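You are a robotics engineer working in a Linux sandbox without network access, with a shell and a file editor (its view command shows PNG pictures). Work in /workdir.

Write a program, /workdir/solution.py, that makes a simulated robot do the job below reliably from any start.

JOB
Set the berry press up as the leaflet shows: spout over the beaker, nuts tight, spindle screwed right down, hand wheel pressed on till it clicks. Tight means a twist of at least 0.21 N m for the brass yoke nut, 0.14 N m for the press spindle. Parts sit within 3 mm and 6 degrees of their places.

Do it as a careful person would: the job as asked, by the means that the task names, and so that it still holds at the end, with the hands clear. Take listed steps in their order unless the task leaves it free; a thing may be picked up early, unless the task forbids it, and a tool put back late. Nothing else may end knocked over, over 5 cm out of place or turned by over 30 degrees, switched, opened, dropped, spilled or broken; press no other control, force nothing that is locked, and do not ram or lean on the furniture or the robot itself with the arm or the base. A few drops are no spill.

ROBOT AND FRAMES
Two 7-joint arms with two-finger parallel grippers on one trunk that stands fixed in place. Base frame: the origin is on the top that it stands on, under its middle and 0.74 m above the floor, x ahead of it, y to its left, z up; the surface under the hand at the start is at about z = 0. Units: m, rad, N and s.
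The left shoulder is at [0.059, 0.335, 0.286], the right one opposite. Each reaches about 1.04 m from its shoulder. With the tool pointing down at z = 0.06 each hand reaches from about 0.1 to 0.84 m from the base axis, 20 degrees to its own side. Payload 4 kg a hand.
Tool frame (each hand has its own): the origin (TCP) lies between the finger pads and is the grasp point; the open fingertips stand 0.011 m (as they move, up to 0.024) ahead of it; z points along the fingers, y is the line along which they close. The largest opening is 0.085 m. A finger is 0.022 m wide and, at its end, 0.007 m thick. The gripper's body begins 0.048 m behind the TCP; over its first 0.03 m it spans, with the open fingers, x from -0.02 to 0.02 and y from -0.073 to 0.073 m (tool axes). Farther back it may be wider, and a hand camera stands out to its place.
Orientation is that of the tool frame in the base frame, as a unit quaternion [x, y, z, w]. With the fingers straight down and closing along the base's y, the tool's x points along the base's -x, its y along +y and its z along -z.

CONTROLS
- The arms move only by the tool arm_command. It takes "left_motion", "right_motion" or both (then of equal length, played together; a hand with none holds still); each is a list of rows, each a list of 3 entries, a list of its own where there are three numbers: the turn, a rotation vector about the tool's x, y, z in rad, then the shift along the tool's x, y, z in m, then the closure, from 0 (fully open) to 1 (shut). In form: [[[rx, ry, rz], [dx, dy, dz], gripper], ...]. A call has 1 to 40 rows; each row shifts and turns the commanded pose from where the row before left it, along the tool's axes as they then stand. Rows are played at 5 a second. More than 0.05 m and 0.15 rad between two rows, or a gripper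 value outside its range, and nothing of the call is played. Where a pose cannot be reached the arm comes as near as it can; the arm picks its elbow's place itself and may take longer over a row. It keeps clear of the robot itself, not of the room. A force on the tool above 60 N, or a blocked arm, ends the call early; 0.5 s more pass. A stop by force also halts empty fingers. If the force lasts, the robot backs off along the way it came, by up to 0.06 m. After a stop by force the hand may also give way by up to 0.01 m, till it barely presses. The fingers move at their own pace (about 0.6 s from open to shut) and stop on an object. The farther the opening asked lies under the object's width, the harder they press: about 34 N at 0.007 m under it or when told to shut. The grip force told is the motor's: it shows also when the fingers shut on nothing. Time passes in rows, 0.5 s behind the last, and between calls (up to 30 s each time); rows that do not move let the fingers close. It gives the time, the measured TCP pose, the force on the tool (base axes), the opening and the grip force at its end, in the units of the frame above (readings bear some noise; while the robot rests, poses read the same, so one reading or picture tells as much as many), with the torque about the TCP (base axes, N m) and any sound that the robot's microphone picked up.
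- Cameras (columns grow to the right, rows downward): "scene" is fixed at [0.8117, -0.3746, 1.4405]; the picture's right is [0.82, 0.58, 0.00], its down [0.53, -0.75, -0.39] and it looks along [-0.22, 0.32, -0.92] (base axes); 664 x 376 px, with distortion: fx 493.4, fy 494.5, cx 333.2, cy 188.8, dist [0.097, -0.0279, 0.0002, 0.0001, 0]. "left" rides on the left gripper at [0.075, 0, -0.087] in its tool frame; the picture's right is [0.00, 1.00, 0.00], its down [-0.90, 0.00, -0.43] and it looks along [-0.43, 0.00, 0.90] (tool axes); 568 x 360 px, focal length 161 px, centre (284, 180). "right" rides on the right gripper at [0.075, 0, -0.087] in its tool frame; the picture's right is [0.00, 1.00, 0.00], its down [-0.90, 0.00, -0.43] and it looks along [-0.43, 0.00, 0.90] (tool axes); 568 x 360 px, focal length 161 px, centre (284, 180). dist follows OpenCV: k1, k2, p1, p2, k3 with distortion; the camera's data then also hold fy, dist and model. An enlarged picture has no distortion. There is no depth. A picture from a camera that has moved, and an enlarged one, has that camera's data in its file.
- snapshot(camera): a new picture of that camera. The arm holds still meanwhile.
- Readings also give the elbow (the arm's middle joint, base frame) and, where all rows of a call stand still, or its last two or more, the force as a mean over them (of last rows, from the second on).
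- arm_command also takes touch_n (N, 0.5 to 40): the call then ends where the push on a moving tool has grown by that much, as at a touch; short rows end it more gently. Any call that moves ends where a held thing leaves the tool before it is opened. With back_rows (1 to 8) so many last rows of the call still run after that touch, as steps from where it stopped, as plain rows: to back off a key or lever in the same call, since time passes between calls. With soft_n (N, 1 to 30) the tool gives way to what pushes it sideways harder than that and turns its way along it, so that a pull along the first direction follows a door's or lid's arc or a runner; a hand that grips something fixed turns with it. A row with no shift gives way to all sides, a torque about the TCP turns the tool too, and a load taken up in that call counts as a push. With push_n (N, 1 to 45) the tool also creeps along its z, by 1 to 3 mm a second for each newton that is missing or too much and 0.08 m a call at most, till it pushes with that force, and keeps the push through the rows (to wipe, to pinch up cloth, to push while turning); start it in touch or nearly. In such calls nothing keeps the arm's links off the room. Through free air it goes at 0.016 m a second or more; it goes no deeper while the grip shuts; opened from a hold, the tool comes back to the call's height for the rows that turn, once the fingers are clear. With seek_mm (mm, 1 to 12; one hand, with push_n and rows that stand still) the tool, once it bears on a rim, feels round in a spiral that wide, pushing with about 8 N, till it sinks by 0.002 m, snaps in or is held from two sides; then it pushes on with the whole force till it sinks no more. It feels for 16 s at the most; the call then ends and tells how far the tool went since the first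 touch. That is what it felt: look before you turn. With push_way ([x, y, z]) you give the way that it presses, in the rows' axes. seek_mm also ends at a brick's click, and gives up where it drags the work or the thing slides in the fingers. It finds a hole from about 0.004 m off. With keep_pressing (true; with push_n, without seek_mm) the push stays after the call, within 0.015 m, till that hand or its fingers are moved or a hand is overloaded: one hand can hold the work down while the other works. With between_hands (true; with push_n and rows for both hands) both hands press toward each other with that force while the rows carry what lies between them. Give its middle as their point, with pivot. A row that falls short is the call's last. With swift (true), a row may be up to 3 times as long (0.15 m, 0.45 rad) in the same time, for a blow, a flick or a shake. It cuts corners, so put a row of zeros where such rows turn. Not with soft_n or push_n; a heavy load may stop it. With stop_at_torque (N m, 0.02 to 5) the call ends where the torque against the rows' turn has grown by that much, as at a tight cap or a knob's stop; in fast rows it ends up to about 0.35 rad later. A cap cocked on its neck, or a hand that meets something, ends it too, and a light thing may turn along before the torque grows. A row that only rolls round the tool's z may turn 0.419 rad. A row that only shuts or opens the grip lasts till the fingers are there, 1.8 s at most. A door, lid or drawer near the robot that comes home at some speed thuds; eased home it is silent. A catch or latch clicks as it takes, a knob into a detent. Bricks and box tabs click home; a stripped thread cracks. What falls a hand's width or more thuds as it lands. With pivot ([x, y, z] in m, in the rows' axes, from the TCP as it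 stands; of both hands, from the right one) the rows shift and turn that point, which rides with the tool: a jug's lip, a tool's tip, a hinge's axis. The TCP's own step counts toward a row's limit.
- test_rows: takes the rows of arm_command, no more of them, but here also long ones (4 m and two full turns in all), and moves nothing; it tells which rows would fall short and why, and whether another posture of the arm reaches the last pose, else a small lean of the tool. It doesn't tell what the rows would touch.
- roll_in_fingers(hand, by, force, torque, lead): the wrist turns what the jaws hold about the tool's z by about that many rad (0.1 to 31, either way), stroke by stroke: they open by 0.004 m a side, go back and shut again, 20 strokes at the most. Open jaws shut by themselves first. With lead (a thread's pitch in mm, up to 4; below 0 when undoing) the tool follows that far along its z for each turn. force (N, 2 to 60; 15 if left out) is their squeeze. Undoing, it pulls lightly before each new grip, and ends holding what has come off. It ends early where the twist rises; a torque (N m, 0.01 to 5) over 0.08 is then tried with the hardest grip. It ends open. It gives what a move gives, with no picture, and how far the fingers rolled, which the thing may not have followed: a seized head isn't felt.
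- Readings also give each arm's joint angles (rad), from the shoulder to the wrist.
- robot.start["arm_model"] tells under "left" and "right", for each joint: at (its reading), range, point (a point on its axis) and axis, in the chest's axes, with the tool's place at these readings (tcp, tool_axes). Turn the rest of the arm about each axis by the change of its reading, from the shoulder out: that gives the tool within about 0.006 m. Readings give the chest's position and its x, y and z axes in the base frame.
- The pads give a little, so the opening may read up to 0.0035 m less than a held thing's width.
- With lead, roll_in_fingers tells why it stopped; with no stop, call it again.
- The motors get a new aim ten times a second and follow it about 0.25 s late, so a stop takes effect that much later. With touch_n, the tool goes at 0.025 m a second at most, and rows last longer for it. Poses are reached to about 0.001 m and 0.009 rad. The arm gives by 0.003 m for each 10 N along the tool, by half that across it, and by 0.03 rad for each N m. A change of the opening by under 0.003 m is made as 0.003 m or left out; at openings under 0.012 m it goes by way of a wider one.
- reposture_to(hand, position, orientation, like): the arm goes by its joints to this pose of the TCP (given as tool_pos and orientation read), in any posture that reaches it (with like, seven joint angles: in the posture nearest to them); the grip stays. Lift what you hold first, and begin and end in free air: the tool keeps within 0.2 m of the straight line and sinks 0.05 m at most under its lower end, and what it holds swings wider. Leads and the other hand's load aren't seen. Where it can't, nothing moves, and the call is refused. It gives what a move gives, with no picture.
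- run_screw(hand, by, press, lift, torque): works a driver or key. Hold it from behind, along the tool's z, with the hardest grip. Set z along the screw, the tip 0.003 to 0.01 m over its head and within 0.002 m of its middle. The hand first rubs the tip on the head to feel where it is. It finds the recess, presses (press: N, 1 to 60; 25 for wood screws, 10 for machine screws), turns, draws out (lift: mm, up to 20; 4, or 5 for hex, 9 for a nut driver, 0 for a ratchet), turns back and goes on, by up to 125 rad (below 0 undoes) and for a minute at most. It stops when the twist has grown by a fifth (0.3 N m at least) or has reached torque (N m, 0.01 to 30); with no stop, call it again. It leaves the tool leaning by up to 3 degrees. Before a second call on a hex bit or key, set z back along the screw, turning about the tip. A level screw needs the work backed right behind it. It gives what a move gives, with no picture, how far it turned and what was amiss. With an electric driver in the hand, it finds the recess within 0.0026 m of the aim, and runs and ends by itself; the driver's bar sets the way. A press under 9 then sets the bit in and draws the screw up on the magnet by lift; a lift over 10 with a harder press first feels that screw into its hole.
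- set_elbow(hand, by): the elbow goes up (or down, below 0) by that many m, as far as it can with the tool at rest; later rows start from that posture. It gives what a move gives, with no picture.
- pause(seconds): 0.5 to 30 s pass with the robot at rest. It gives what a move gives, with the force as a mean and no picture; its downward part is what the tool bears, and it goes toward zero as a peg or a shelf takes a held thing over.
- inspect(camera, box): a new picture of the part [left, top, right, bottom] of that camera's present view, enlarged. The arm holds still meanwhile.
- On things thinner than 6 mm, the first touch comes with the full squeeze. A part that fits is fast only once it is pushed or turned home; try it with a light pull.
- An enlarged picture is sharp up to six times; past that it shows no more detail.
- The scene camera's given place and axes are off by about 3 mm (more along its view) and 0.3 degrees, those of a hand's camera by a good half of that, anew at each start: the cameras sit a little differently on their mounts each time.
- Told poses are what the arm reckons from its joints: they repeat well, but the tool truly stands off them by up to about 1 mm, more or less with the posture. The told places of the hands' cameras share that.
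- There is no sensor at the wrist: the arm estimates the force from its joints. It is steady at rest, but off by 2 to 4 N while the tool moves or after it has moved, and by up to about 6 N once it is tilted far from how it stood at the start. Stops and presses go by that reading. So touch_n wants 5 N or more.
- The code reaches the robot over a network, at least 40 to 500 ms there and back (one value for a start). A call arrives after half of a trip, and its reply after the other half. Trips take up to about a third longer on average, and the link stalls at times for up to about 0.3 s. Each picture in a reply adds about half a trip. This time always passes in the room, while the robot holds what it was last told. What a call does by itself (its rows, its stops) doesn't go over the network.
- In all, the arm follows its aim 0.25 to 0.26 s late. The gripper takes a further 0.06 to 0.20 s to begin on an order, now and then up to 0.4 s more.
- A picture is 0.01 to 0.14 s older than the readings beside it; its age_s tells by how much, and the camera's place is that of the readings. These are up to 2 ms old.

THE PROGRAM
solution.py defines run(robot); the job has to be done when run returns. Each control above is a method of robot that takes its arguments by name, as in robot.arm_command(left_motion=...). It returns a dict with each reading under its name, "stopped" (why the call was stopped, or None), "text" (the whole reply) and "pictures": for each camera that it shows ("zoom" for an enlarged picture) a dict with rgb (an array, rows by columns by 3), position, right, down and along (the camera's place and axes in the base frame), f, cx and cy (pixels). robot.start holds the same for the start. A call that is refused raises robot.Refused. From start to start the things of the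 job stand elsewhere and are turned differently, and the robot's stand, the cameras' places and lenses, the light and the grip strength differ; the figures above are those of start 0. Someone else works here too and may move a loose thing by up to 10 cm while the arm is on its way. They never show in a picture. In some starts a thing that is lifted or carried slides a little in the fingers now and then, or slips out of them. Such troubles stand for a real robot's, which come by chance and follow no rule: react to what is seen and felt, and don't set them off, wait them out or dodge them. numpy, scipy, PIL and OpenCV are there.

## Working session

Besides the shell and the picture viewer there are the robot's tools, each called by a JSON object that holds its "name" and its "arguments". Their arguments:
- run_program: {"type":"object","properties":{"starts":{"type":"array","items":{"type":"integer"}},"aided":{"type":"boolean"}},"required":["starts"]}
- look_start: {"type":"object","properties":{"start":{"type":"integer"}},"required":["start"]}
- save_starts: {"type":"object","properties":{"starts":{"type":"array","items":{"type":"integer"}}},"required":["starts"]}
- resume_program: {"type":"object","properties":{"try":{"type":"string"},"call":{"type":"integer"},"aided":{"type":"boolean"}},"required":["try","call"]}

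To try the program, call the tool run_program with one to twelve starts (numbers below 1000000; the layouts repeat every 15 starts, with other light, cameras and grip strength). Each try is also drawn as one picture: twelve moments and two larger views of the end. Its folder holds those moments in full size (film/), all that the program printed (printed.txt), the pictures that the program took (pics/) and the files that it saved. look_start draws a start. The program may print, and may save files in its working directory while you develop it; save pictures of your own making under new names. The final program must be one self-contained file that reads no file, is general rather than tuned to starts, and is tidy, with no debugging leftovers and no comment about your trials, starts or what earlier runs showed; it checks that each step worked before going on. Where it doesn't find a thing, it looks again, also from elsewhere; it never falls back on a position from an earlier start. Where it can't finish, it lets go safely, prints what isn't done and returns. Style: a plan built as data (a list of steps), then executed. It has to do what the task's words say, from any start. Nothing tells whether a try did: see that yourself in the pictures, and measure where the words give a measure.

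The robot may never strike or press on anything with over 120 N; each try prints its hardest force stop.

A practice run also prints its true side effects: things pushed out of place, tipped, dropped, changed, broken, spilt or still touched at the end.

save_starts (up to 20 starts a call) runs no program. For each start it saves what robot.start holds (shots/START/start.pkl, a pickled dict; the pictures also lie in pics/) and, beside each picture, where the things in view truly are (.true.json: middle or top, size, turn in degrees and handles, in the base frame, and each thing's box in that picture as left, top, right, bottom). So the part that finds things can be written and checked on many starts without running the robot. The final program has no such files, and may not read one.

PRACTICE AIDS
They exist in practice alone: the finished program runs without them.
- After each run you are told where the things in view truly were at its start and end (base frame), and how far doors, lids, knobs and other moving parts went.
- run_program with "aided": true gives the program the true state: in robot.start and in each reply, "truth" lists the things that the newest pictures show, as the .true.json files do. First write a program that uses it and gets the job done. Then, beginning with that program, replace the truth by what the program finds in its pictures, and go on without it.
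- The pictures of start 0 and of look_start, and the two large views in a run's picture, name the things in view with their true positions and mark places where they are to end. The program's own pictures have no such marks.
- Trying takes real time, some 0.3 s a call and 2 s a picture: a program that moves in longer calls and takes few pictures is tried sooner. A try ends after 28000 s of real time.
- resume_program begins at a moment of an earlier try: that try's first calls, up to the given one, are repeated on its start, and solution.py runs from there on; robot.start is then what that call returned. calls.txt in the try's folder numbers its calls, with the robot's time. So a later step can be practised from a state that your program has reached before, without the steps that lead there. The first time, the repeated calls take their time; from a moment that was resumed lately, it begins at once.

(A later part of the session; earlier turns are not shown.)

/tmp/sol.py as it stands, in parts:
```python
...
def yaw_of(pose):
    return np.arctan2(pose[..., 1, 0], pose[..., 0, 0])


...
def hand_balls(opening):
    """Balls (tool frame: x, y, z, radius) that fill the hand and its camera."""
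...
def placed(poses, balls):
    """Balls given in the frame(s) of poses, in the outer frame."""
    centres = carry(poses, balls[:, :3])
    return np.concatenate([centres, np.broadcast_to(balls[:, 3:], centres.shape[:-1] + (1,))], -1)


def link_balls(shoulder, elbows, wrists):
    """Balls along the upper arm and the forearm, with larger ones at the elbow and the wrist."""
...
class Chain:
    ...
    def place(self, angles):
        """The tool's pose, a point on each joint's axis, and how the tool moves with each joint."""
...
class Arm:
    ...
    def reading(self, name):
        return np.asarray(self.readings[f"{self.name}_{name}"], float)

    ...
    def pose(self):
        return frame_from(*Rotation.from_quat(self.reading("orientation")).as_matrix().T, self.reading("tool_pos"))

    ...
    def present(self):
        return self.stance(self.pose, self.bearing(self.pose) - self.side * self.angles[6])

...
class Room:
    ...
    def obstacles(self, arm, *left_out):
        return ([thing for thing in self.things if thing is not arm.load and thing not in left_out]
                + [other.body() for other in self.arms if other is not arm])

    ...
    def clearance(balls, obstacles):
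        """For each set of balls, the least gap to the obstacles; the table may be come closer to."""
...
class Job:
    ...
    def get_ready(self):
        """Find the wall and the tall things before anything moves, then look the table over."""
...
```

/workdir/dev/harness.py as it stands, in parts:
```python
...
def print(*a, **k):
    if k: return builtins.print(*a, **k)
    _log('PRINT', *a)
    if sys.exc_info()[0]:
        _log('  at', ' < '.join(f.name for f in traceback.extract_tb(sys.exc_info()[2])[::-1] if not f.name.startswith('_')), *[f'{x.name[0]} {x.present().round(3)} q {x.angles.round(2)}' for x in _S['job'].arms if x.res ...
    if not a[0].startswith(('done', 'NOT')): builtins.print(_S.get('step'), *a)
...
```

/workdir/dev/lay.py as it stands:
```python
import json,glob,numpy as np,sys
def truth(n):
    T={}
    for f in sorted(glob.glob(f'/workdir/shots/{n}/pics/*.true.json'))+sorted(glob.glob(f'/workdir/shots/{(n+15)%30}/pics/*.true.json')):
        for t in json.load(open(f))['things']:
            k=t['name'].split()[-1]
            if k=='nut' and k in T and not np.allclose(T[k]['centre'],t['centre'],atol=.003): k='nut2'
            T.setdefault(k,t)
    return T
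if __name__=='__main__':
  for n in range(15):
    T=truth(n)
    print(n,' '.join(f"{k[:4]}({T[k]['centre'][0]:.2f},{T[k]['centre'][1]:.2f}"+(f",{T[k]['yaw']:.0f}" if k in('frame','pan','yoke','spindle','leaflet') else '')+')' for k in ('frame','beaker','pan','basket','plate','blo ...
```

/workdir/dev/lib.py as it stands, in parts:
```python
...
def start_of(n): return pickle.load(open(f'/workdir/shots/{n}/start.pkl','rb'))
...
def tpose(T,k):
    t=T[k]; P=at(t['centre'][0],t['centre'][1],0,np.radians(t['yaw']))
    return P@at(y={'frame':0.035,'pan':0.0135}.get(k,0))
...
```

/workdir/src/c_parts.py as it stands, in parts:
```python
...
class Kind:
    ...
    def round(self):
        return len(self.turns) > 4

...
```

```bash
cd /workdir && grep -rh "joints allow a turn" runs/*/printed.txt 2>/dev/null | cut -c1-400 | sort | uniq -c | sort -rn | head -8; ls runs/028_start73 | head -80 | tr '\n' ' '; sed -n 222,237p runs/028_start73/calls.txt | cut -c1-250; cat dev/lib.py; cat src/a_geometry.py
```

```text
      5    SAID right joints allow a turn about the tool's z of: [3.316, -3.491] | stopped: None
      1 right joints allow a turn about the tool's z of: [5.585, -1.222]
      1 right joints allow a turn about the tool's z of: [5.411, -1.745]
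      1 left joints allow a turn about the tool's z of: [2.094, -5.76]
      1 left joints allow a turn about the tool's z of: [1.396, -5.76]
      1 dict_keys(['stopped', 'text', 't', 'left_tool_pos', 'left_orientation', 'left_wrist_force', 'left_moment', 'left_opening', 'left_grasp_force', 'left_joint angles', 'left_elbow', 'right_tool_pos', 'right_orientation', 'right_wrist_force', 'right_moment', 'right_opening', 'right_grasp_force', 'right_joint angles', 'right_elbow', "left joints allow a turn about the tool's z of", 'chest position', 'ch
      1    SAID right joints allow a turn about the tool's z of: [3.316, -3.491] | heard: snap | stopped: None
      1    SAID left joints allow a turn about the tool's z of: [3.665, -3.142] | the left tool went since the first touch: [-0.0008, 0.0007, -0.0002] | stopped in row 10 (left hand): it sank and bears again, or is held from two sides; the commanded pose is now the measured one | stopped: stopped in row 10 (left hand): it sank and bears again, or is held from two sides; the commanded pose is now the measu
calls.txt film film.png fit001.pkl fit002.pkl fit003.pkl fit004.pkl fit005.pkl fit006.pkl fit007.pkl fit008.pkl fit009.pkl fit010.pkl fit011.pkl fit012.pkl fit013.pkl fit014.pkl fit015.pkl fit016.pkl fit017.pkl fit018.pkl fit019.pkl fit020.pkl fit021.pkl fit022.pkl fit023.pkl fit024.pkl fit025.pkl fit026.pkl fit027.pkl fit028.pkl fit029.pkl fit030.pkl fit031.pkl fit032.pkl fit033.pkl fit034.pkl fit035.pkl fit036.pkl fit037.pkl fit038.pkl fit039.pkl fit040.pkl fit041.pkl fit042.pkl fit043.pkl fit044.pkl fit045.pkl fit046.pkl log.txt pics printed.txt solution.py state0.pkl state1.pkl state2.pkl state3.pkl state4.pkl state5.pkl state6.pkl state7.pkl 222 366.3 s arm_command
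223 367.6 s arm_command
224 370.2 s arm_command
225 370.3 s inspect
226 370.5 s test_rows
227 371.9 s arm_command
228 372.0 s inspect
229 373.6 s arm_command
230 376.2 s arm_command
231 377.2 s arm_command
232 378.2 s arm_command
233 379.1 s arm_command
234 388.3 s roll_in_fingers
235 389.5 s arm_command
236 390.5 s arm_command
237 401.2 s snapshot
import sys,pickle,glob,os
src=''.join(open(f).read() for f in sorted(glob.glob('/workdir/src/[a-y]_*.py')))
open('/tmp/_lib.py','w').write(src)
exec(compile(src,'/tmp/_lib.py','exec'))
np.set_printoptions(precision=4, suppress=True, linewidth=200)
def oldfix(f):
    f=pickle.load(open('/workdir/dev/'+f,'rb')); return LENS@rigid(np.r_[f[:3],-f[3:6]])
def lview(l,lens):
    return View(l[4],l[2]@lens,l[2],l[3])
def overlay(view,pose,model,sc=1,col=(0,255,0),im=None):
    if im is None: im=cv2.resize(view.rgb,None,fx=sc,fy=sc,interpolation=cv2.INTER_CUBIC)[...,::-1].copy()
    rel=inverse(view.camera)@pose
    e=visible_edges(view,rel,model)
    for u,v in (view.pixels(carry(rel,e[:,:3]))+.5)*sc-.5:
        cv2.circle(im,(int(round(u*8)),int(round(v*8))),7,col,-1,cv2.LINE_AA,3)
    return im
def tile(ims,cols,name='/tmp/m.png',sc=1):
    H=max(i.shape[0] for i in ims);W=max(i.shape[1] for i in ims)
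    ims=[np.pad(i,((0,H-i.shape[0]),(0,W-i.shape[1]),(0,0))) for i in ims]
    while len(ims)%cols: ims.append(np.zeros_like(ims[0]))
    im=np.vstack([np.hstack(ims[k:k+cols]) for k in range(0,len(ims),cols)])
    if sc!=1: im=cv2.resize(im,None,fx=sc,fy=sc,interpolation=cv2.INTER_AREA)
    cv2.imwrite(name,im)
def unwrap(view,pose,z0,z1,r,res=1e-4):
    eye=(inverse(pose)@view.camera)[:3,3]; s=np.array([-eye[1],eye[0],0]); s/=norm(s)
    Z,S=np.meshgrid(np.arange(z0,z1,res),np.arange(-r,r,res))
    P=S[...,None]*s+Z[...,None]*UP
    im=view.sample(view.rgb,view.pixels(carry(inverse(view.camera)@pose,P.reshape(-1,3)).reshape(P.shape)))[...,::-1].copy()
    for z in np.arange(np.ceil(z0/.005)*.005,z1,.005): cv2.line(im,(int(round((z-z0)/res)),0),(int(round((z-z0)/res)),8+6*(round(z/.005)%2==0)),(255,0,0),1)
    return im
sys.path.insert(0,'/workdir/dev')
from lay import truth as truth_of
def start_of(n): return pickle.load(open(f'/workdir/shots/{n}/start.pkl','rb'))
def tool_of(st,h):
    P=np.eye(4); P[:3,:3]=Rotation.from_quat(st[h+'_orientation']).as_matrix(); P[:3,3]=st[h+'_tool_pos']; return P
def tpose(T,k):
    t=T[k]; P=at(t['centre'][0],t['centre'][1],0,np.radians(t['yaw']))
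    return P@at(y={'frame':0.035,'pan':0.0135}.get(k,0))
def old_views(tag):
    L=pickle.load(open('/workdir/runs/005_start4/log.pkl','rb')); out=[]
    for l in L:
        if l[0]==tag:
            P=np.eye(4); P[:3,3]=l[2][0]; P[:3,:3]=l[2][1]
            out.append(View(l[3],P@oldfix('fix4b.pkl' if l[1][0]=='r' else 'fix4l.pkl'),P,.085))
    return out
def refine(views,make,g0,pose,names=None,reach=.001,yaw=False):
    """make(g)->model; per-view xy offsets with prior"""
    g=np.array(g0,float); n=len(g); x=np.zeros(n+3+2*len(views)); x[:n]=g
    def rel(x,i): return inverse(views[i].camera)@pose@at(x[n]+x[n+3+2*i],x[n+1]+x[n+4+2*i],0,x[n+2])
    for w in (2,1.5,1,.7,.5):
        F=[];M=[]
        for i,v in enumerate(views):
            eye=inverse(rel(x,i))[:3,3]; e=make(x[:n])(eye); m=v.shows(carry(rel(x,i),e[:,:3])); M.append((eye,m)); F.append(v.find_edges(rel(x,i),e[m],reach*w))
        res=lambda x:np.concatenate([((v.pixels(carry(rel(x,i),make(x[:n])(M[i][0])[M[i][1],:3]))-F[i][0])*F[i][1]).sum(1)*F[i][2] for i,v in enumerate(views)])
        ok=np.concatenate([f[3] for f in F])
        for it in range(3):
            r=res(x); W=ok/(1+(r/(reach*w/4))**2)/(1.5e-4**2)/8
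            J=np.array([(res(x+1e-5*e)-r)/1e-5 for e in np.eye(len(x))]).T
            st=np.r_[[.002]*n,.003,.003,.03 if yaw else 1e-6,[.0003]*(2*len(views))]**-2; x0=np.r_[g0,np.zeros(len(x)-n)]
            x-=np.linalg.solve(J.T*W@J+np.diag(st),J.T*W@r+st*(x-x0))
    print('g',np.round(x[:n]*1000,2),'pose',x[n:n+3],'support',(ok&(abs(r)<3e-4)).mean().round(2))
    return x[:n],pose@at(x[n],x[n+1],0,x[n+2])
KINDS={k:v for k,v in list(globals().items()) if isinstance(v,Kind)}
def unpack(d):
    v=View(dict(rgb=cv2.imdecode(d['png'],1),f=d['focal'][0],fy=d['focal'][1],cx=d['centre'][0]+.5,cy=d['centre'][1]+.5,dist=d['bend']),d['camera'],d['tool'],d['opening'],[Thing(KINDS[k],p) for k,p in d['screens']])
    for k,x in d.get('more',{}).items(): setattr(v,k,x)
    return v
def fit_of(run,n):
    f=pickle.load(open(glob.glob(f'/workdir/runs/{run}*/fit{n:03d}.pkl')[0],'rb')); f['views']=[unpack(d) for d in f['views']]; return f
import re
def all_fits(pattern,want=lambda f:True):
    for p in sorted(glob.glob(f'/workdir/runs/{pattern}/fit*.pkl')):
        f=pickle.load(open(p,'rb'))
        if 'kind' in f and want(f):
            f['views']=[unpack(d) for d in f['views']]; f['id']=p.split('/')[-2].replace('_start','_')+':'+str(int(p[-7:-4])); yield f
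def true_pose(f,near=None):
    K=KINDS[f['kind']]; near=f['pose'] if near is None else near; off=[0,{FRAME:-.035,PAN:-.0135}.get(K,0),K.height/2]
    ts=[t for t in f['truth'] if t['name'].split()[-1]==K.name.split()[-1]]
    if not ts: return None
    t=min(ts,key=lambda t:norm(t['centre']-carry(near,[off])[0]))
    if K.round: P=near.copy(); P[:3,3]+=t['centre']-carry(near,[off])[0]; return P
    y=np.radians(t['yaw']); y=yaw_of(near)+wrap((y-yaw_of(near))*len(K.turns))/len(K.turns)
    return at(*t['centre'],y)@at(*-np.array(off))
"""Set up the berry press as its leaflet shows.

PLAN, at the end of the file, lists the steps; run() carries them out. The parts are found by
their colours in a survey of the table, measured by their edges from close by, measured again in
the fingers, set down by touch and looked at once more before the next step begins.

A pose is a 4 x 4 matrix in the base frame. A part's origin is the foot of its axis, with z up.
"""
import itertools
from contextlib import suppress
from dataclasses import dataclass, field, replace
from functools import cached_property

import cv2
import numpy as np
from scipy.ndimage import gaussian_filter1d
from scipy.spatial.transform import Rotation

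UP = np.array([0.0, 0.0, 1.0])


class Trouble(Exception):
    """A step did not go as it should."""


class NoRoute(Trouble):
    """An arm cannot get to where it is wanted; it has not moved."""


class Lost(Trouble):
    """A thing is not where it was, so the table has to be looked over again."""


# ---------------------------------------------------------------------------------------------
# Geometry
# ---------------------------------------------------------------------------------------------

def rigid(six):
    """Pose(s) from a shift and a rotation vector."""
    six = np.asarray(six, float)
    flat = six.reshape(-1, 6)
    poses = np.tile(np.eye(4), (len(flat), 1, 1))
    poses[:, :3, :3] = Rotation.from_rotvec(flat[:, 3:]).as_matrix()
    poses[:, :3, 3] = flat[:, :3]
    return poses.reshape(six.shape[:-1] + (4, 4))


def at(x=0.0, y=0.0, z=0.0, yaw=0.0):
    return rigid([x, y, z, 0, 0, yaw])


def frame_from(x_axis, y_axis, z_axis, origin):
    return np.vstack([np.column_stack([x_axis, y_axis, z_axis, origin]), [0, 0, 0, 1]])


def pitched(angle):
    return rigid([0, 0, 0, 0, angle, 0])


DOWN = np.diag([1.0, -1.0, -1.0, 1.0])
inverse = np.linalg.inv
norm = np.linalg.norm


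def carry(pose, points):
    """Points given in the frame(s) of pose, in the outer frame."""
    return np.asarray(points, float) @ np.swapaxes(pose[..., :3, :3], -1, -2) + pose[..., None, :3, 3]


def raised(pose, height):
    return at(z=height) @ pose


def level(pose, height):
    """The pose, brought up or down to a height."""
    return raised(pose, height - pose[2, 3])


def turn_of(pose):
    return Rotation.from_matrix(pose[..., :3, :3]).as_rotvec()


def yaw_of(pose):
    return np.arctan2(pose[..., 1, 0], pose[..., 0, 0])


def lean_of(pose):
    """Angle between the pose's z and the upright."""
    return float(np.arccos(np.clip(pose[2, 2], -1, 1)))


def wrap(angle):
    return (angle + np.pi) % (2 * np.pi) - np.pi


def span(half, step):
    count = int(round(half / step))
    return np.arange(-count, count + 1) * step


def grid(*axes):
    return np.stack(np.meshgrid(*axes, indexing="ij"), -1).reshape(-1, len(axes)).astype(float)


def lattice(**ranges):
    """Shifts and turns, as rows of six, from the values that some of x, y, z, rx, ry and rz are to take."""
    return grid(*[ranges.get(name, [0]) for name in ("x", "y", "z", "rx", "ry", "rz")])


def outside(*gaps):
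    """Signed distance to a solid, from the signed gaps to its faces."""
    gaps = np.array(gaps)
    return norm(np.maximum(gaps, 0), axis=0) + np.minimum(gaps.max(0), 0)


def drum(radius, z0, z1, x=0.0, y=0.0, bore=-1.0):
    """Signed distance to a cylinder, or a tube, along z."""
    def distance(p):
        r = np.hypot(p[..., 0] - x, p[..., 1] - y)
        return outside(np.maximum(r - radius, bore - r), np.maximum(z0 - p[..., 2], p[..., 2] - z1))
    return distance


def brick(x0, x1, y0, y1, z0, z1):
    """Signed distance to a box."""
    def distance(p):
        return outside(*np.moveaxis(np.maximum([x0, y0, z0] - p, p - [x1, y1, z1]), -1, 0))
    return distance


def rod(start, end, radius):
    """Signed distance to a rod with round ends."""
    def distance(p):
        share = np.clip((p - start) @ (end - start) / (norm(end - start) ** 2 + 1e-12), 0, 1)
        return norm(p - start - share[..., None] * (end - start), axis=-1) - radius
    return distance
```

```bash
cd /workdir && cat > /tmp/t74.py <<'E'
exec(open('/workdir/dev/plan_test.py').read())
for n in map(int,sys.argv[1:]):
    class R: start=start_of(n); Refused=KeyError
    j=Job(R); j.survey=lambda v:None; j.rest=lambda:None
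    j.get_ready()
    T=truth_of(n%15)
    print(n,'leaflet',j.leaflet.pose[:2,3],np.degrees(yaw_of(j.leaflet.pose)),'true',tpose(T,'leaflet')[:2,3],'wall',j.wall.pose[:2,3],np.degrees(yaw_of(j.wall.pose)))
    for a in j.arms:
        ob=j.room.obstacles(a); b=placed(a.pose,hand_balls(.085)); _,pts,_=a.chain.place(a.angles)
        print(a.name,a.present(),'rest',a.rest,[ (t.kind.name, round(float(j.room.clearance(b,[t])),3), round(float(j.room.clearance(link_balls(a.shoulder,pts[3],pts[5]),[t])),3)) for t in ob], a.reading('elbow'))
E
python3 /tmp/t74.py 74 14 29 59
```

```text
74 leaflet [ 0.481 -0.316] 178.56760551217295 true [ 0.484 -0.307] wall [ 0.4777 -0.441 ] -179.71352110243458
left [ 0.4429  0.1207  0.3381 -0.002  -0.002  -3.1416] rest [0.3581 0.4695 0.38   0.     0.     0.4363] [('robot', 0.05, 0.05), ('leaflet', 0.05, 0.05), ('wall', 0.05, 0.05), ('press frame', 0.05, 0.05), ('arm', 0.05, 0.05)] [0.1951 0.3089 0.6842]
right [ 0.5097 -0.3657  0.2678  0.002   0.     -3.1416] rest [ 0.3877 -0.3012  0.38    0.      0.      0.0873] [('robot', 0.05, 0.05), ('leaflet', -0.012, 0.05), ('wall', -0.001, 0.017), ('press frame', 0.05, 0.05), ('arm', 0.05, 0.05)] [ 0.233  -0.2379  0.658 ]
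14 leaflet [ 0.4826 -0.3043] 176.79718346348116 true [ 0.484 -0.307] wall [ 0.4748 -0.4391] 178.80253574643902
left [ 0.3615  0.1042  0.3666 -0.     -0.     -3.1416] rest [0.3581 0.4695 0.38   0.     0.     0.4363] [('robot', 0.05, 0.05), ('leaflet', 0.05, 0.05), ('wall', 0.05, 0.05), ('press frame', 0.05, 0.05), ('arm', 0.05, 0.05)] [0.129  0.3149 0.7012]
right [ 0.3821 -0.2561  0.3183  0.      0.002  -3.1396] rest [ 0.389 -0.33   0.38   0.     0.    -0.   ] [('robot', 0.05, 0.04), ('leaflet', 0.05, 0.05), ('wall', 0.05, 0.05), ('press frame', 0.05, 0.05), ('arm', 0.05, 0.05)] [ 0.155  -0.044   0.5799]
29 leaflet [ 0.485 -0.304] 177.1352110243459 true [ 0.484 -0.307] wall [ 0.4786 -0.4268] 180.0
left [ 0.4337  0.1525  0.336  -0.     -0.     -3.1416] rest [0.3581 0.4695 0.38   0.     0.     0.4363] [('robot', 0.05, 0.05), ('leaflet', 0.05, 0.05), ('wall', 0.05, 0.05), ('press frame', 0.05, 0.05), ('arm', 0.05, 0.05)] [0.1869 0.3429 0.6869]
right [ 0.405  -0.2177  0.3085 -0.     -0.      3.1416] rest [ 0.389 -0.33   0.38   0.     0.    -0.   ] [('robot', 0.05, 0.05), ('leaflet', 0.05, 0.05), ('wall', 0.05, -0.016), ('press frame', 0.05, 0.05), ('arm', 0.05, 0.05)] [ 0.14   -0.3669  0.6971]
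59 leaflet [ 0.4819 -0.3093] 175.36478897565408 true [ 0.484 -0.307] wall [ 0.4705 -0.4458] 179.37549354156988
left [ 0.4394  0.1356  0.2948 -0.     -0.     -3.1416] rest [0.3581 0.4695 0.38   0.     0.     0.4363] [('robot', 0.05, 0.05), ('leaflet', 0.05, 0.05), ('wall', 0.05, 0.05), ('press frame', 0.05, 0.05), ('arm', 0.05, 0.05)] [0.216  0.3442 0.6771]
right [ 0.4143 -0.1986  0.3139 -0.     -0.      3.1416] rest [ 0.389 -0.33   0.38   0.     0.    -0.   ] [('robot', 0.05, 0.05), ('leaflet', 0.05, 0.05), ('wall', 0.05, 0.0), ('press frame', 0.05, 0.05), ('arm', 0.05, 0.05)] [ 0.158  -0.3661  0.6939]
```

View /workdir/runs/028_start74/film.png

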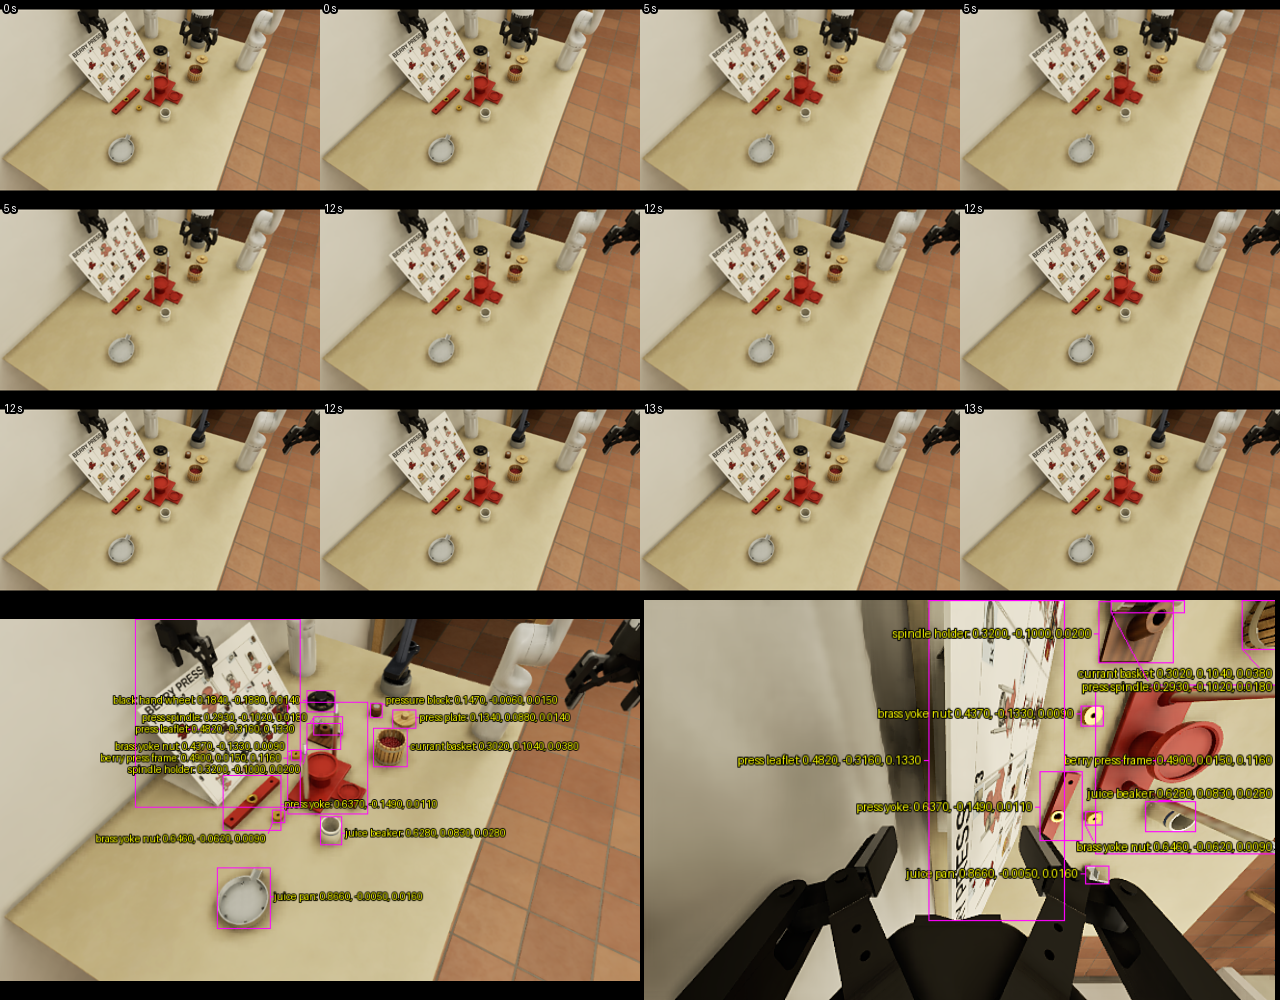

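```bash
cd /workdir && grep -A1 "slipped" runs/02[358]_*/log.txt | grep -v "^--" | cut -c1-220; grep -h "PRINT  " runs/028_*/log.txt | grep -v "no free route" | cut -c1-150; for r in 71 72 82; do echo == $r; grep -B6 -A3 "PRINT   the.*pan" runs/028_start$r/log.txt | cut -c1-190; done; grep -h "pan" runs/028_start82/log.txt | cut -c1-190
```

```text
runs/025_start60/log.txt:[141  238.3] PRINT   the basket slipped out of the fingers
runs/025_start60/log.txt-[141  238.3]   at call < play < follow < withdraw < take < do < carry_out l [ 0.37  -0.214  0.112 -0.    -0.007 -1.047] q [ 0.88  0.96 -0.4   1.03  0.35  1.2  -0.2 ]
runs/025_start60/log.txt:[428 1076.6] PRINT   the spindle slipped out of the fingers
runs/025_start60/log.txt-[428 1076.6]   at call < play < follow < travel < peek < lower < <genexpr> < do < carry_out r [ 0.496 -0.261  0.288 -0.001 -0.334  0.667] q [ 0.04  0.16  0.02  1.81 -0.26  0.92  0.79]
runs/025_start65/log.txt:[252  575.7] PRINT   the nut slipped out of the fingers
runs/025_start65/log.txt-[252  575.7]   at call < play < follow < travel < peek < lower < <genexpr> < do < carry_out r [ 0.342  0.004  0.216 -0.002  0.047  2.099] q [ 0.58  0.45 -0.46  1.65  0.26  1.13  0.98]
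runs/025_start66/log.txt:[232  377.5] PRINT   the yoke slipped out of the fingers
runs/025_start66/log.txt-[232  377.5]   at call < play < follow < travel < peek < lower < <genexpr> < do < carry_out r [ 0.234  0.116  0.169 -0.002 -0.177  1.645] q [ 0.58  0.61 -0.86  1.76  0.53  0.85  0.  ]
runs/028_start76/log.txt:[307  854.8] PRINT   the spindle slipped out of the fingers
runs/028_start76/log.txt-[307  854.8]   at call < play < follow < withdraw < take < choose_way < do < carry_out l [ 0.714  0.109  0.122  0.002 -0.211 -0.819] q [ 0.33  0.94  0.13  1.   -0.25  1.04  0.66]
[ 64  126.0] PRINT   the juice pan is not where it was seen
[131  258.6] PRINT   the juice pan is not where it was seen
[ 79  144.9] PRINT   the juice pan does not seem to sit in its place
[236  390.5] PRINT   the left arm met something on its way: stopped in row 3 (left hand): the arm was blocked (upper arm on something outside); the co
[307  854.8] PRINT   the spindle slipped out of the fingers
[118  213.9] PRINT   the press plate is not where it was seen
== 71
[ 55  109.2]   let go at z 0.0150 F [1.2 1.2 0.9]
[ 58  113.3]   fit9 check_seat beaker s=0.99 moved [-0.6  0.4 -0.3] 0.0deg err [ 0.5 -0.3  0.2] tilt 0.0/0
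[ 58  113.3] PRINT done: stand the beaker in its ring
[ 58  113.3] STEP 1 set the pan on the frame, spout over the beaker (real 207)
[ 60  117.4] take juice pan left cost 1.26 grasp [ 0.869   0.0692  0.0398 -0.     -0.5236 -0.1878] goal [ 0.5379  0.4105  0.0398 -0.     -0.5236  0.2618]
[ 64  126.0]   fit10 locate juice pan s=0.00 moved [-0.1 -0.3  0.8] 0.0deg err [ 0.1 -0.7  0.3] yaw 2.2 tilt 0.0/0
[ 64  126.0] PRINT   the juice pan is not where it was seen
[ 64  126.0]   at locate < take < choose_way < do < carry_out l [ 0.824  0.077  0.118  0.001 -0.52  -0.191] q [ 0.29  1.04 -0.15  0.92  0.31  0.7  -0.34]
[ 79  158.5]   tuck left [-0.082   0.322   0.6821] -> [-0.0012  0.4071  0.695 ] off 0.04 tool 4.8 in 3.7s
[103  186.0]   fit11 follow_frame press frame s=0.52 moved [0.1 0.  0. ] 0.1deg err [ 0.2 -0.2 -0.3] yaw 0.3 tilt 0.0/0
--
[119  235.7]   fit16 load juice pan ok=True 0.91 open 0.0047 off [-1.2 -0.7 -0.1] [-0.2 -0.3 -1.9] err [ 0.5  0.1 -0.4] yaw 0.3 tilt 0.9/1
[121  241.9]   sank hit=False z -0.0007
[121  241.9]   let go at z -0.0007 F [ 0.4 -2.1  4.3]
[126  252.5] take juice pan left cost 0.61 grasp [ 0.4785  0.3685  0.0376 -0.     -0.     -0.7854] goal [ 0.6766  0.118   0.1156 -0.     -0.     -1.573 ]
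[129  256.1]   fit17 locate juice pan s=0.91 moved [0.3 0.7 0.4] 0.9deg err [ 0.6  0.3 -0.1] yaw 0.1 tilt 0.0/0
[131  258.6]   fit18 locate juice pan s=0.07 moved [ 3.6 -5.4 -0. ] 0.3deg err [73.3 23.9 -0.1] yaw 0.4 tilt 0.0/0
[131  258.6] PRINT   the juice pan is not where it was seen
[131  258.6]   at locate < take < do < carry_out l [ 0.48   0.369  0.073  0.001 -0.002 -0.801] q [ 0.08  0.6   0.26  1.92 -0.24  0.65  1.12]
[139  272.2]   tuck left [0.2168 0.3    0.6751] -> [0.201  0.3571 0.6811] off 0.00 tool 2.9 in 2.7s
[148  288.2]   tuck left [-0.0721  0.3449  0.6848] -> [-0.0078  0.409   0.6929] off 0.06 tool 6.3 in 3.3s
== 72
[ 67  128.2]   fit12 peek press frame s=0.63 moved [ 0.  -0.2 -0.5] 0.1deg err [-0.1  0.3 -0.7] yaw 0.5 tilt 0.0/0
[ 68  128.2]   fit13 load juice pan ok=True 0.72 open 0.0040 off [-0.7  0.   2.2] [-1.9 -0.9 -0.7] err [-1.8 -0.6 -0.7] yaw -0.1 tilt 2.0/1
[ 71  133.3]   fit14 load juice pan ok=True 0.83 open 0.0040 off [-0.8 -0.2  2.2] [-1.9 -0.7 -1. ] err [-0.9 -0.8 -1.2] yaw 0.9 tilt 0.4/1
[ 76  140.6]   sank hit=False z 0.0770
[ 76  140.6]   let go at z 0.0770 F [-1.4 -2.2  2.6]
[ 79  144.9]   fit15 check_seat juice pan s=0.45 moved [1.1 0.1 0.6] 0.8deg err [ 0.3 -0.7  0.1] yaw -0.4 tilt 0.0/0
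[ 79  144.9] PRINT   the juice pan does not seem to sit in its place
[ 79  144.9]   at check_seat < do < carry_out l [ 0.425 -0.09   0.164  0.029  0.338 -0.698] q [ 0.92  0.99  0.22  0.79 -0.18  1.72 -0.06]
[ 89  162.1]   fit16 search_seat juice pan s=0.83 moved [0.5 0.1 0.5] 0.5deg err [-0.3 -0.7 -0. ] yaw -0.1 tilt 0.0/0
[ 89  162.1] PRINT done: set the pan on the frame, spout over the beaker
== 82
[ 32   53.4]   fit2 find_parts juice pan s=0.83 moved [0.  1.4 1.1] 0.6deg err [0.4 0.5 0.6] yaw -0.4 tilt 0.0/0
[ 32   53.4]      pan [ 0.134  -0.0546] err [ 0.4  0.5 -0.5] yaw -0.4 tilt 0.0/0
[ 59  113.5] STEP 1 set the pan on the frame, spout over the beaker (real 207)
[ 61  118.5] take juice pan left cost 0.86 grasp [ 0.126  -0.1088  0.0399 -0.      0.3491 -0.2508] goal [ 0.4261 -0.1222  0.1179 -0.      0.3491 -1.4907]
[ 65  125.1]   fit10 locate juice pan s=0.76 moved [ 0.7 -0.5  0.7] 0.1deg err [1.  0.  0.2] yaw -0.4 tilt 0.0/0
[ 67  127.5]   fit11 locate juice pan s=0.76 moved [-0.1  0.  -0.5] 0.1deg err [ 1.   0.1 -0.3] yaw -0.5 tilt 0.0/0
[ 77  146.1]   fit13 load juice pan ok=True 0.77 open 0.0040 off [0.8 0.2 3.2] [ 0.6 -3.9 -0.1] err [ 0.7 -0.1 -1.1] yaw -0.5 tilt 3.8/3
[ 80  151.6]   fit14 load juice pan ok=True 0.72 open 0.0040 off [0.5 0.2 3.1] [ 0.6 -3.9  0.1] err [ 0.2  0.3 -1. ] yaw -0.7 tilt 0.1/0
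[ 88  163.8]   fit15 check_seat juice pan s=0.70 moved [-1.  -0.3 -0.1] 0.0deg err [-0.3 -0.6 -0.6] yaw -0.7 tilt 0.0/0
[ 88  163.8] PRINT done: set the pan on the frame, spout over the beaker
[ 88  163.8] STEP 2 set the basket in the pan (real 285)
[117  210.2] PRINT done: set the basket in the pan
[418 1202.0] FINAL bea 0.4/-1 pan 1.0/1/3d bas 1.9/1 pla 1.3/0 blo 1.3/0 yok 0.1/0 nut 0.8/-1 nut 0.8/-1 spi 0.1/0 whe 0.1/1
```

```bash
cd /workdir && cat > /tmp/py.py <<'E'
import pickle,glob,sys,numpy as np
for r in sorted(glob.glob('/workdir/runs/'+sys.argv[1])):
    out=[];last=None
    for p in sorted(glob.glob(r+'/fit*.pkl')):
        f=pickle.load(open(p,'rb')); T={t['name'].split()[-1]:t for t in f['truth']}
        if 'pan' in T and 'frame' in T and T['pan']['centre'][2]>.08 and T['pan']['centre'][2]<.1 and f.get('step'):
            d=round((T['pan']['yaw']-T['frame']['yaw']+180)%360-180,1)
            if d!=last: out.append(f"{f['step']}{f.get('caller','')[:4]}:{d}")
            last=d
    print(r[-6:],' '.join(out))
E
python3 /tmp/py.py '02[58]*'; sed -n '/STEP 2/,/STEP 3/p' runs/028_start82/log.txt | cut -c1-200
```

```text
tart58 1chec:-1.0
tart59 1chec:0.0
tart60 1chec:0.0
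tart61 1chec:0.0
tart62 1chec:-1.0
tart63 1chec:0.0
tart64 
tart65 1chec:0.0
tart66 1chec:0.0
tart67 1chec:-1.0
tart68 1chec:0.0
tart69 1chec:1.0
tart70 1chec:-1.0
tart71 1chec:0.0
tart72 1chec:0.0
tart73 1chec:0.0
tart74 
tart75 1chec:-1.0 2chec:0.0
tart76 1chec:0.0
tart77 1chec:0.0
tart78 1chec:0.0
tart79 1chec:1.0
tart80 1chec:0.0 10chec:-1.0
tart82 1chec:0.0 4chec:3.0
[ 88  163.8] STEP 2 set the basket in the pan (real 285)
[ 89  165.6]   tuck left [0.2729 0.0418 0.5068] -> [0.254 0.03  0.508] off 0.03 tool 0.6 in 1.8s
[ 91  170.5] take basket left cost 0.08 grasp [ 0.4956  0.1339  0.0796 -0.     -0.     -0.5236] goal [ 0.5173 -0.1003  0.1686 -0.     -0.     -1.2334]
[ 94  174.0]   fit16 locate basket s=0.72 moved [ 1.  -1.6 -0.2] 0.0deg err [ 0.  -0.6 -0.7] tilt 0.0/0
[ 96  176.4]   fit17 locate basket s=0.71 moved [ 0.2  0.5 -0.2] 0.0deg err [ 0.2 -0.1 -0.9] tilt 0.0/0
[102  188.3]   held 0.0065 F [-0.7 -0.4 -3.2]
[105  192.4]   fit18 peek press frame s=0.80 moved [-0.2  0.4 -0.4] 0.4deg err [-0.  -0.  -0.6] yaw -0.3 tilt 0.0/0
[106  192.4]   fit19 load basket ok=True 0.71 open 0.0065 off [ 0.  -0.5  0.5] [ 0.2 -0.4 -0. ] err [0.2 0.4 0.4] tilt 0.5/0
[109  196.3]   fit20 load basket ok=True 0.68 open 0.0065 off [ 0.1 -0.6  0.5] [ 0.3 -0.1 -0. ] err [ 0.1  0.  -0.5] tilt 0.4/1
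[114  201.6]   said arm_command l stopped in row 18 (left hand): TOUCH F [0.0, -0.7, -2.8] z 0.1697
[114  206.2]   sank hit=True z 0.0895
[114  206.2]   let go at z 0.0895 F [ 0.  -0.7 -2.8]
[117  210.2]   fit21 check_seat basket s=0.70 moved [ 0.3 -0.8  0.3] 0.0deg err [-0.6  0.3 -0.2] tilt 0.0/0
[117  210.2] PRINT done: set the basket in the pan
[117  210.2] STEP 3 lay the plate in the basket (real 351)
```

```bash
cd /workdir && sed -n '/STEP 3/,/STEP 5/p' runs/028_start82/log.txt | cut -c1-200; cat > /tmp/py2.py <<'E'
import pickle,glob,sys,numpy as np
for p in sorted(glob.glob('/workdir/runs/028_start82/fit0[12]*.pkl')+glob.glob('/workdir/runs/028_start82/fit03*.pkl')):
    f=pickle.load(open(p,'rb')); T={t['name'].split()[-1]:t for t in f['truth']}
    print(p[-7:-4],f.get('step'),f.get('caller'),*[f"{k} {np.array(T[k]['centre']).round(4)} {T[k]['yaw']} t{T[k]['tilt']}" for k in ('frame','pan','basket') if k in T])
E
python3 /tmp/py2.py | tail -22
```

```text
[117  210.2] STEP 3 lay the plate in the basket (real 351)
[119  214.8] take press plate right cost 0.33 grasp [ 0.7502 -0.2002  0.039  -0.     -0.0524  0.2618] goal [ 0.4794 -0.1134  0.178  -0.     -0.0524  0.6061]
[122  219.0]   fit22 locate press plate s=1.00 moved [-1.   0.3 -0.1] 0.0deg err [-0.   0.3 -0.1] tilt 0.0/0
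[124  221.4]   fit23 locate press plate s=0.92 moved [ 0.1 -0.2  0.2] 0.0deg err [0.1 0.1 0.1] tilt 0.0/0
[130  233.2]   held 0.0216 F [ 0.4  1.6 -1.7]
[133  237.9]   fit24 peek press frame s=0.90 moved [ 0.   0.6 -0.1] 0.1deg err [ 0.   0.6 -0.3] yaw -0.2 tilt 0.0/0
[134  237.9]   fit25 load press plate ok=True 0.90 open 0.0216 off [-0.8  0.  -0.1] [0.  0.1 0. ] err [0.1 0.4 0.1] tilt 0.3/0
[137  240.7]   fit26 load press plate ok=True 0.88 open 0.0216 off [-0.8  0.  -0.2] [0.1 0.1 0. ] err [-0.6  0.7 -0.3] tilt 0.4/0
[142  246.0]   said arm_command r stopped in row 22 (right hand): TOUCH F [-1.3, -0.3, 1.2] z 0.1782
[142  251.2]   sank hit=True z 0.1394
[142  251.2]   let go at z 0.1394 F [-1.3 -0.3  1.2]
[145  255.2]   fit27 check_seat press plate s=1.00 moved [-0.9  0.4  0.3] 0.0deg err [-0.7  0.   0.3] tilt 0.0/0
[145  255.2] PRINT done: lay the plate in the basket
[145  255.2] STEP 4 set the block on the plate (real 420)
[147  259.5] take pressure block right cost 0.72 grasp [ 0.815  -0.0973  0.0405 -0.     -0.3491  0.2618] goal [ 0.4759 -0.1153  0.1915 -0.     -0.3491  0.6079]
[151  265.4]   fit28 locate pressure block s=1.00 moved [-0.5 -0.5 -0.3] 0.0deg err [-0.5  0.5 -0.1] tilt 0.0/0
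[153  267.7]   fit29 locate pressure block s=1.00 moved [ 0.  -0.4 -0.4] 0.0deg err [-0.5  0.  -0.4] tilt 0.0/0
[159  279.6]   held 0.0376 F [-0.6 -0.6  0.2]
[162  284.6]   fit30 peek press frame s=0.89 moved [-0.2 -0.1 -0. ] 0.0deg err [-0.2  0.4 -0.3] yaw -0.2 tilt 0.0/0
[163  284.6]   fit31 load pressure block ok=True 0.92 open 0.0376 off [-0.4  0.  -0.3] [0.  0.3 0. ] err [-0.9 -0.6 -0.5] tilt 0.3/0
[166  287.1]   fit32 load pressure block ok=True 0.95 open 0.0373 off [-1.3  0.   2. ] [-0.   0.7  0.1] err [-0.2  0.5 -0.7] tilt 0.8/1
[171  292.3]   said arm_command r stopped in row 8 (right hand): TOUCH F [-0.6, -0.3, -0.5] z 0.2065
[171  294.6]   sank hit=True z 0.1636
[172  294.6]   said arm_command r the right tool went since the first touch: [0.0, -0.0006, -0.0001] F [1.0, 0.8, 5.4] z 0.1939
[172  312.5]   let go at z 0.1510 F [1.  0.8 5.4]
[176  318.2]   fit33 check_seat pressure block s=1.00 moved [ 0.6 -1.3 -0.3] 0.0deg err [-0.4  0.2 -0.1] tilt 0.0/0
[176  318.2] PRINT done: set the block on the plate
[176  318.2] STEP 5 set the yoke on the posts (real 557)
018 2 peek frame [ 0.515 -0.11   0.116] 95.0 t0 pan [ 0.493 -0.112  0.094] 95.0 t0 basket [ 0.42  -0.078  0.278] 6.0 t0
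019 2 load frame [ 0.515 -0.11   0.116] 95.0 t0 pan [ 0.493 -0.112  0.094] 95.0 t0 basket [ 0.42  -0.078  0.278] 6.0 t0
020 2 load frame [ 0.515 -0.11   0.116] 95.0 t0 pan [ 0.493 -0.112  0.094] 95.0 t0 basket [ 0.48  -0.113  0.159] 6.0 t1
021 2 check_seat frame [ 0.515 -0.11   0.116] 95.0 t0 pan [ 0.493 -0.112  0.094] 95.0 t0 basket [ 0.481 -0.114  0.127] 6.0 t0
022 3 locate frame [ 0.515 -0.11   0.116] 95.0 t0 pan [ 0.493 -0.112  0.094] 95.0 t0 basket [ 0.481 -0.114  0.127] 6.0 t0
023 3 locate frame [ 0.515 -0.11   0.116] 95.0 t0 pan [ 0.493 -0.112  0.094] 95.0 t0 basket [ 0.481 -0.114  0.127] 6.0 t0
024 3 peek frame [ 0.515 -0.11   0.116] 95.0 t0 pan [ 0.493 -0.112  0.094] 95.0 t0 basket [ 0.481 -0.114  0.127] 6.0 t0
025 3 load frame [ 0.515 -0.11   0.116] 95.0 t0 pan [ 0.493 -0.112  0.094] 95.0 t0 basket [ 0.481 -0.114  0.127] 6.0 t0
026 3 load frame [ 0.515 -0.11   0.116] 95.0 t0 pan [ 0.493 -0.112  0.094] 95.0 t0 basket [ 0.481 -0.114  0.127] 6.0 t0
027 3 check_seat frame [ 0.515 -0.11   0.116] 95.0 t0 pan [ 0.493 -0.112  0.094] 95.0 t0 basket [ 0.48  -0.113  0.127] 6.0 t0
028 4 locate frame [ 0.515 -0.11   0.116] 95.0 t0 pan [ 0.493 -0.112  0.094] 95.0 t0 basket [ 0.48  -0.113  0.127] 6.0 t0
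029 4 locate frame [ 0.515 -0.11   0.116] 95.0 t0 pan [ 0.493 -0.112  0.094] 95.0 t0 basket [ 0.48  -0.113  0.127] 6.0 t0
030 4 peek frame [ 0.515 -0.11   0.116] 95.0 t0 pan [ 0.493 -0.112  0.094] 95.0 t0 basket [ 0.48  -0.113  0.127] 6.0 t0
031 4 load frame [ 0.515 -0.11   0.116] 95.0 t0 pan [ 0.493 -0.112  0.094] 95.0 t0 basket [ 0.48  -0.113  0.127] 6.0 t0
032 4 load frame [ 0.515 -0.11   0.116] 95.0 t0 pan [ 0.493 -0.112  0.094] 95.0 t0 basket [ 0.48  -0.113  0.127] 6.0 t0
033 4 check_seat frame [ 0.515 -0.11   0.116] 95.0 t0 pan [ 0.495 -0.11   0.094] 98.0 t0 basket [ 0.482 -0.113  0.127] 14.0 t0
034 5 locate frame [ 0.515 -0.11   0.116] 95.0 t0 pan [ 0.495 -0.11   0.094] 98.0 t0 basket [ 0.482 -0.113  0.127] 14.0 t0
035 5 locate frame [ 0.515 -0.11   0.116] 95.0 t0 pan [ 0.495 -0.11   0.094] 98.0 t0 basket [ 0.482 -0.113  0.127] 14.0 t0
036 5 peek frame [ 0.515 -0.11   0.116] 95.0 t0 pan [ 0.495 -0.11   0.094] 98.0 t0 basket [ 0.482 -0.113  0.127] 14.0 t0
037 5 load frame [ 0.515 -0.11   0.116] 95.0 t0 pan [ 0.495 -0.11   0.094] 98.0 t0 basket [ 0.482 -0.113  0.127] 14.0 t0
038 5 load frame [ 0.515 -0.11   0.116] 95.0 t0 pan [ 0.495 -0.11   0.094] 98.0 t0 basket [ 0.482 -0.113  0.127] 14.0 t0
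039 5 check_seat frame [ 0.515 -0.11   0.116] 95.0 t0 pan [ 0.495 -0.11   0.094] 98.0 t0 basket [ 0.482 -0.113  0.127] 14.0 t0
```

```bash
cd /workdir && grep -B1 -A1 "since the first touch" runs/02[358]_*/log.txt | grep -v "^--" | cut -c6-200; for f in runs/02[358]_*/log.txt; do awk '/STEP/{s=$0} /since the first touch/{print FILENAME, s}' $f; done | cut -c1-100
```

```text
023_start46/log.txt-[192  315.7]   sank hit=True z 0.2021
023_start46/log.txt:[193  315.7]   said arm_command r the right tool went since the first touch: [-0.0015, -0.0006, -0.0009] F [8.0, 0.2, 5.0] z 0.2262
023_start46/log.txt-[193  332.9]   let go at z 0.1990 F [8.  0.2 5. ]
023_start46/log.txt-[220  375.0]   sank hit=True z 0.2276
023_start46/log.txt:[221  375.0]   said arm_command l the left tool went since the first touch: [-0.0003, 0.0002, -0.0003] | stopped in row 8 (left hand): it sank and bears again, or is held from
023_start46/log.txt-[221  383.8]   let go at z 0.2213 F [-0.1  0.7  0.5]
023_start47/log.txt-[232  362.4]   sank hit=True z 0.2030
023_start47/log.txt:[233  362.4]   said arm_command r the right tool went since the first touch: [-0.0018, -0.0006, -0.0008] F [2.2, 1.4, 4.7] z 0.2273
023_start47/log.txt-[233  379.8]   let go at z 0.1992 F [2.2 1.4 4.7]
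023_start48/log.txt-[287  625.1]   sank hit=True z 0.2294
023_start48/log.txt:[288  625.1]   said arm_command l the left tool went since the first touch: [-0.0005, 0.0006, -0.0071] | stopped in row 8 (left hand): it sank and bears again, or is held from
023_start48/log.txt-[288  627.7]   let go at z 0.2220 F [ 1.  -1.  -0.1]
023_start48/log.txt-[341  899.3]   sank hit=True z 0.2157
023_start48/log.txt:[342  899.3]   said arm_command l the left tool went since the first touch: [0.0007, 0.0019, -0.0227] | stopped in row 8 (left hand): it sank and bears again, or is held from 
023_start48/log.txt-[342  902.6]   let go at z 0.1940 F [-1.3 -0.3 -0.7]
023_start51/log.txt-[109  188.1]   sank hit=True z 0.0919
023_start51/log.txt:[110  188.1]   said arm_command r the right tool went since the first touch: [-0.0008, -0.0006, -0.0003] F [-0.6, 0.9, 6.0] z 0.1723
023_start51/log.txt-[115  211.9]   fit21 peek press frame s=0.94 moved [-0.1  0.1  0.1] 0.1deg err [ 0.2  1.5 -0.1] yaw -0.4 tilt 0.0/0
023_start54/log.txt-[262  415.6]   sank hit=True z 0.2021
023_start54/log.txt:[263  415.6]   said arm_command l the left tool went since the first touch: [-0.0005, -0.0008, -0.0009] F [-1.2, 0.6, 3.2] z 0.2291
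023_start54/log.txt-[263  432.8]   let go at z 0.2012 F [-1.2  0.6  3.2]
025_start60/log.txt-[315  514.6]   sank hit=True z 0.2301
025_start60/log.txt:[316  514.6]   said arm_command l the left tool went since the first touch: [-0.0003, 0.0002, -0.0005] | stopped in row 8 (left hand): it sank and bears again, or is held from
025_start60/log.txt-[316  522.2]   let go at z 0.2245 F [ 0.6 -0.3  0. ]
025_start69/log.txt-[255  589.0]   sank hit=True z 0.2256
025_start69/log.txt:[256  589.0]   said arm_command r the right tool went since the first touch: [0.0, 0.0003, -0.0009] F [2.9, -3.6, 7.3] z 0.2525
025_start69/log.txt-[256  606.1]   let go at z 0.2247 F [ 2.9 -3.6  7.3]
028_start82/log.txt-[171  294.6]   sank hit=True z 0.1636
028_start82/log.txt:[172  294.6]   said arm_command r the right tool went since the first touch: [0.0, -0.0006, -0.0001] F [1.0, 0.8, 5.4] z 0.1939
028_start82/log.txt-[172  312.5]   let go at z 0.1510 F [1.  0.8 5.4]
runs/023_start46/log.txt [170  277.1] STEP 5 set the yoke on the posts (real 435)
runs/023_start46/log.txt [197  338.6] STEP 6 start the first nut (real 551)
runs/023_start47/log.txt [207  325.3] STEP 5 set the yoke on the posts (real 540)
runs/023_start48/log.txt [262  589.7] STEP 8 start the second nut (real 967)
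runs/023_start48/log.txt [307  834.9] STEP 10 stand the spindle in the yoke (real 1393)
runs/023_start51/log.txt [ 84  145.2] STEP 2 set the basket in the pan (real 226)
runs/023_start54/log.txt [237  375.7] STEP 5 set the yoke on the posts (real 569)
runs/025_start60/log.txt [290  474.6] STEP 6 start the first nut (real 803)
runs/025_start69/log.txt [229  551.8] STEP 8 start the second nut (real 1033)
runs/028_start82/log.txt [145  255.2] STEP 4 set the block on the plate (real 420)
```

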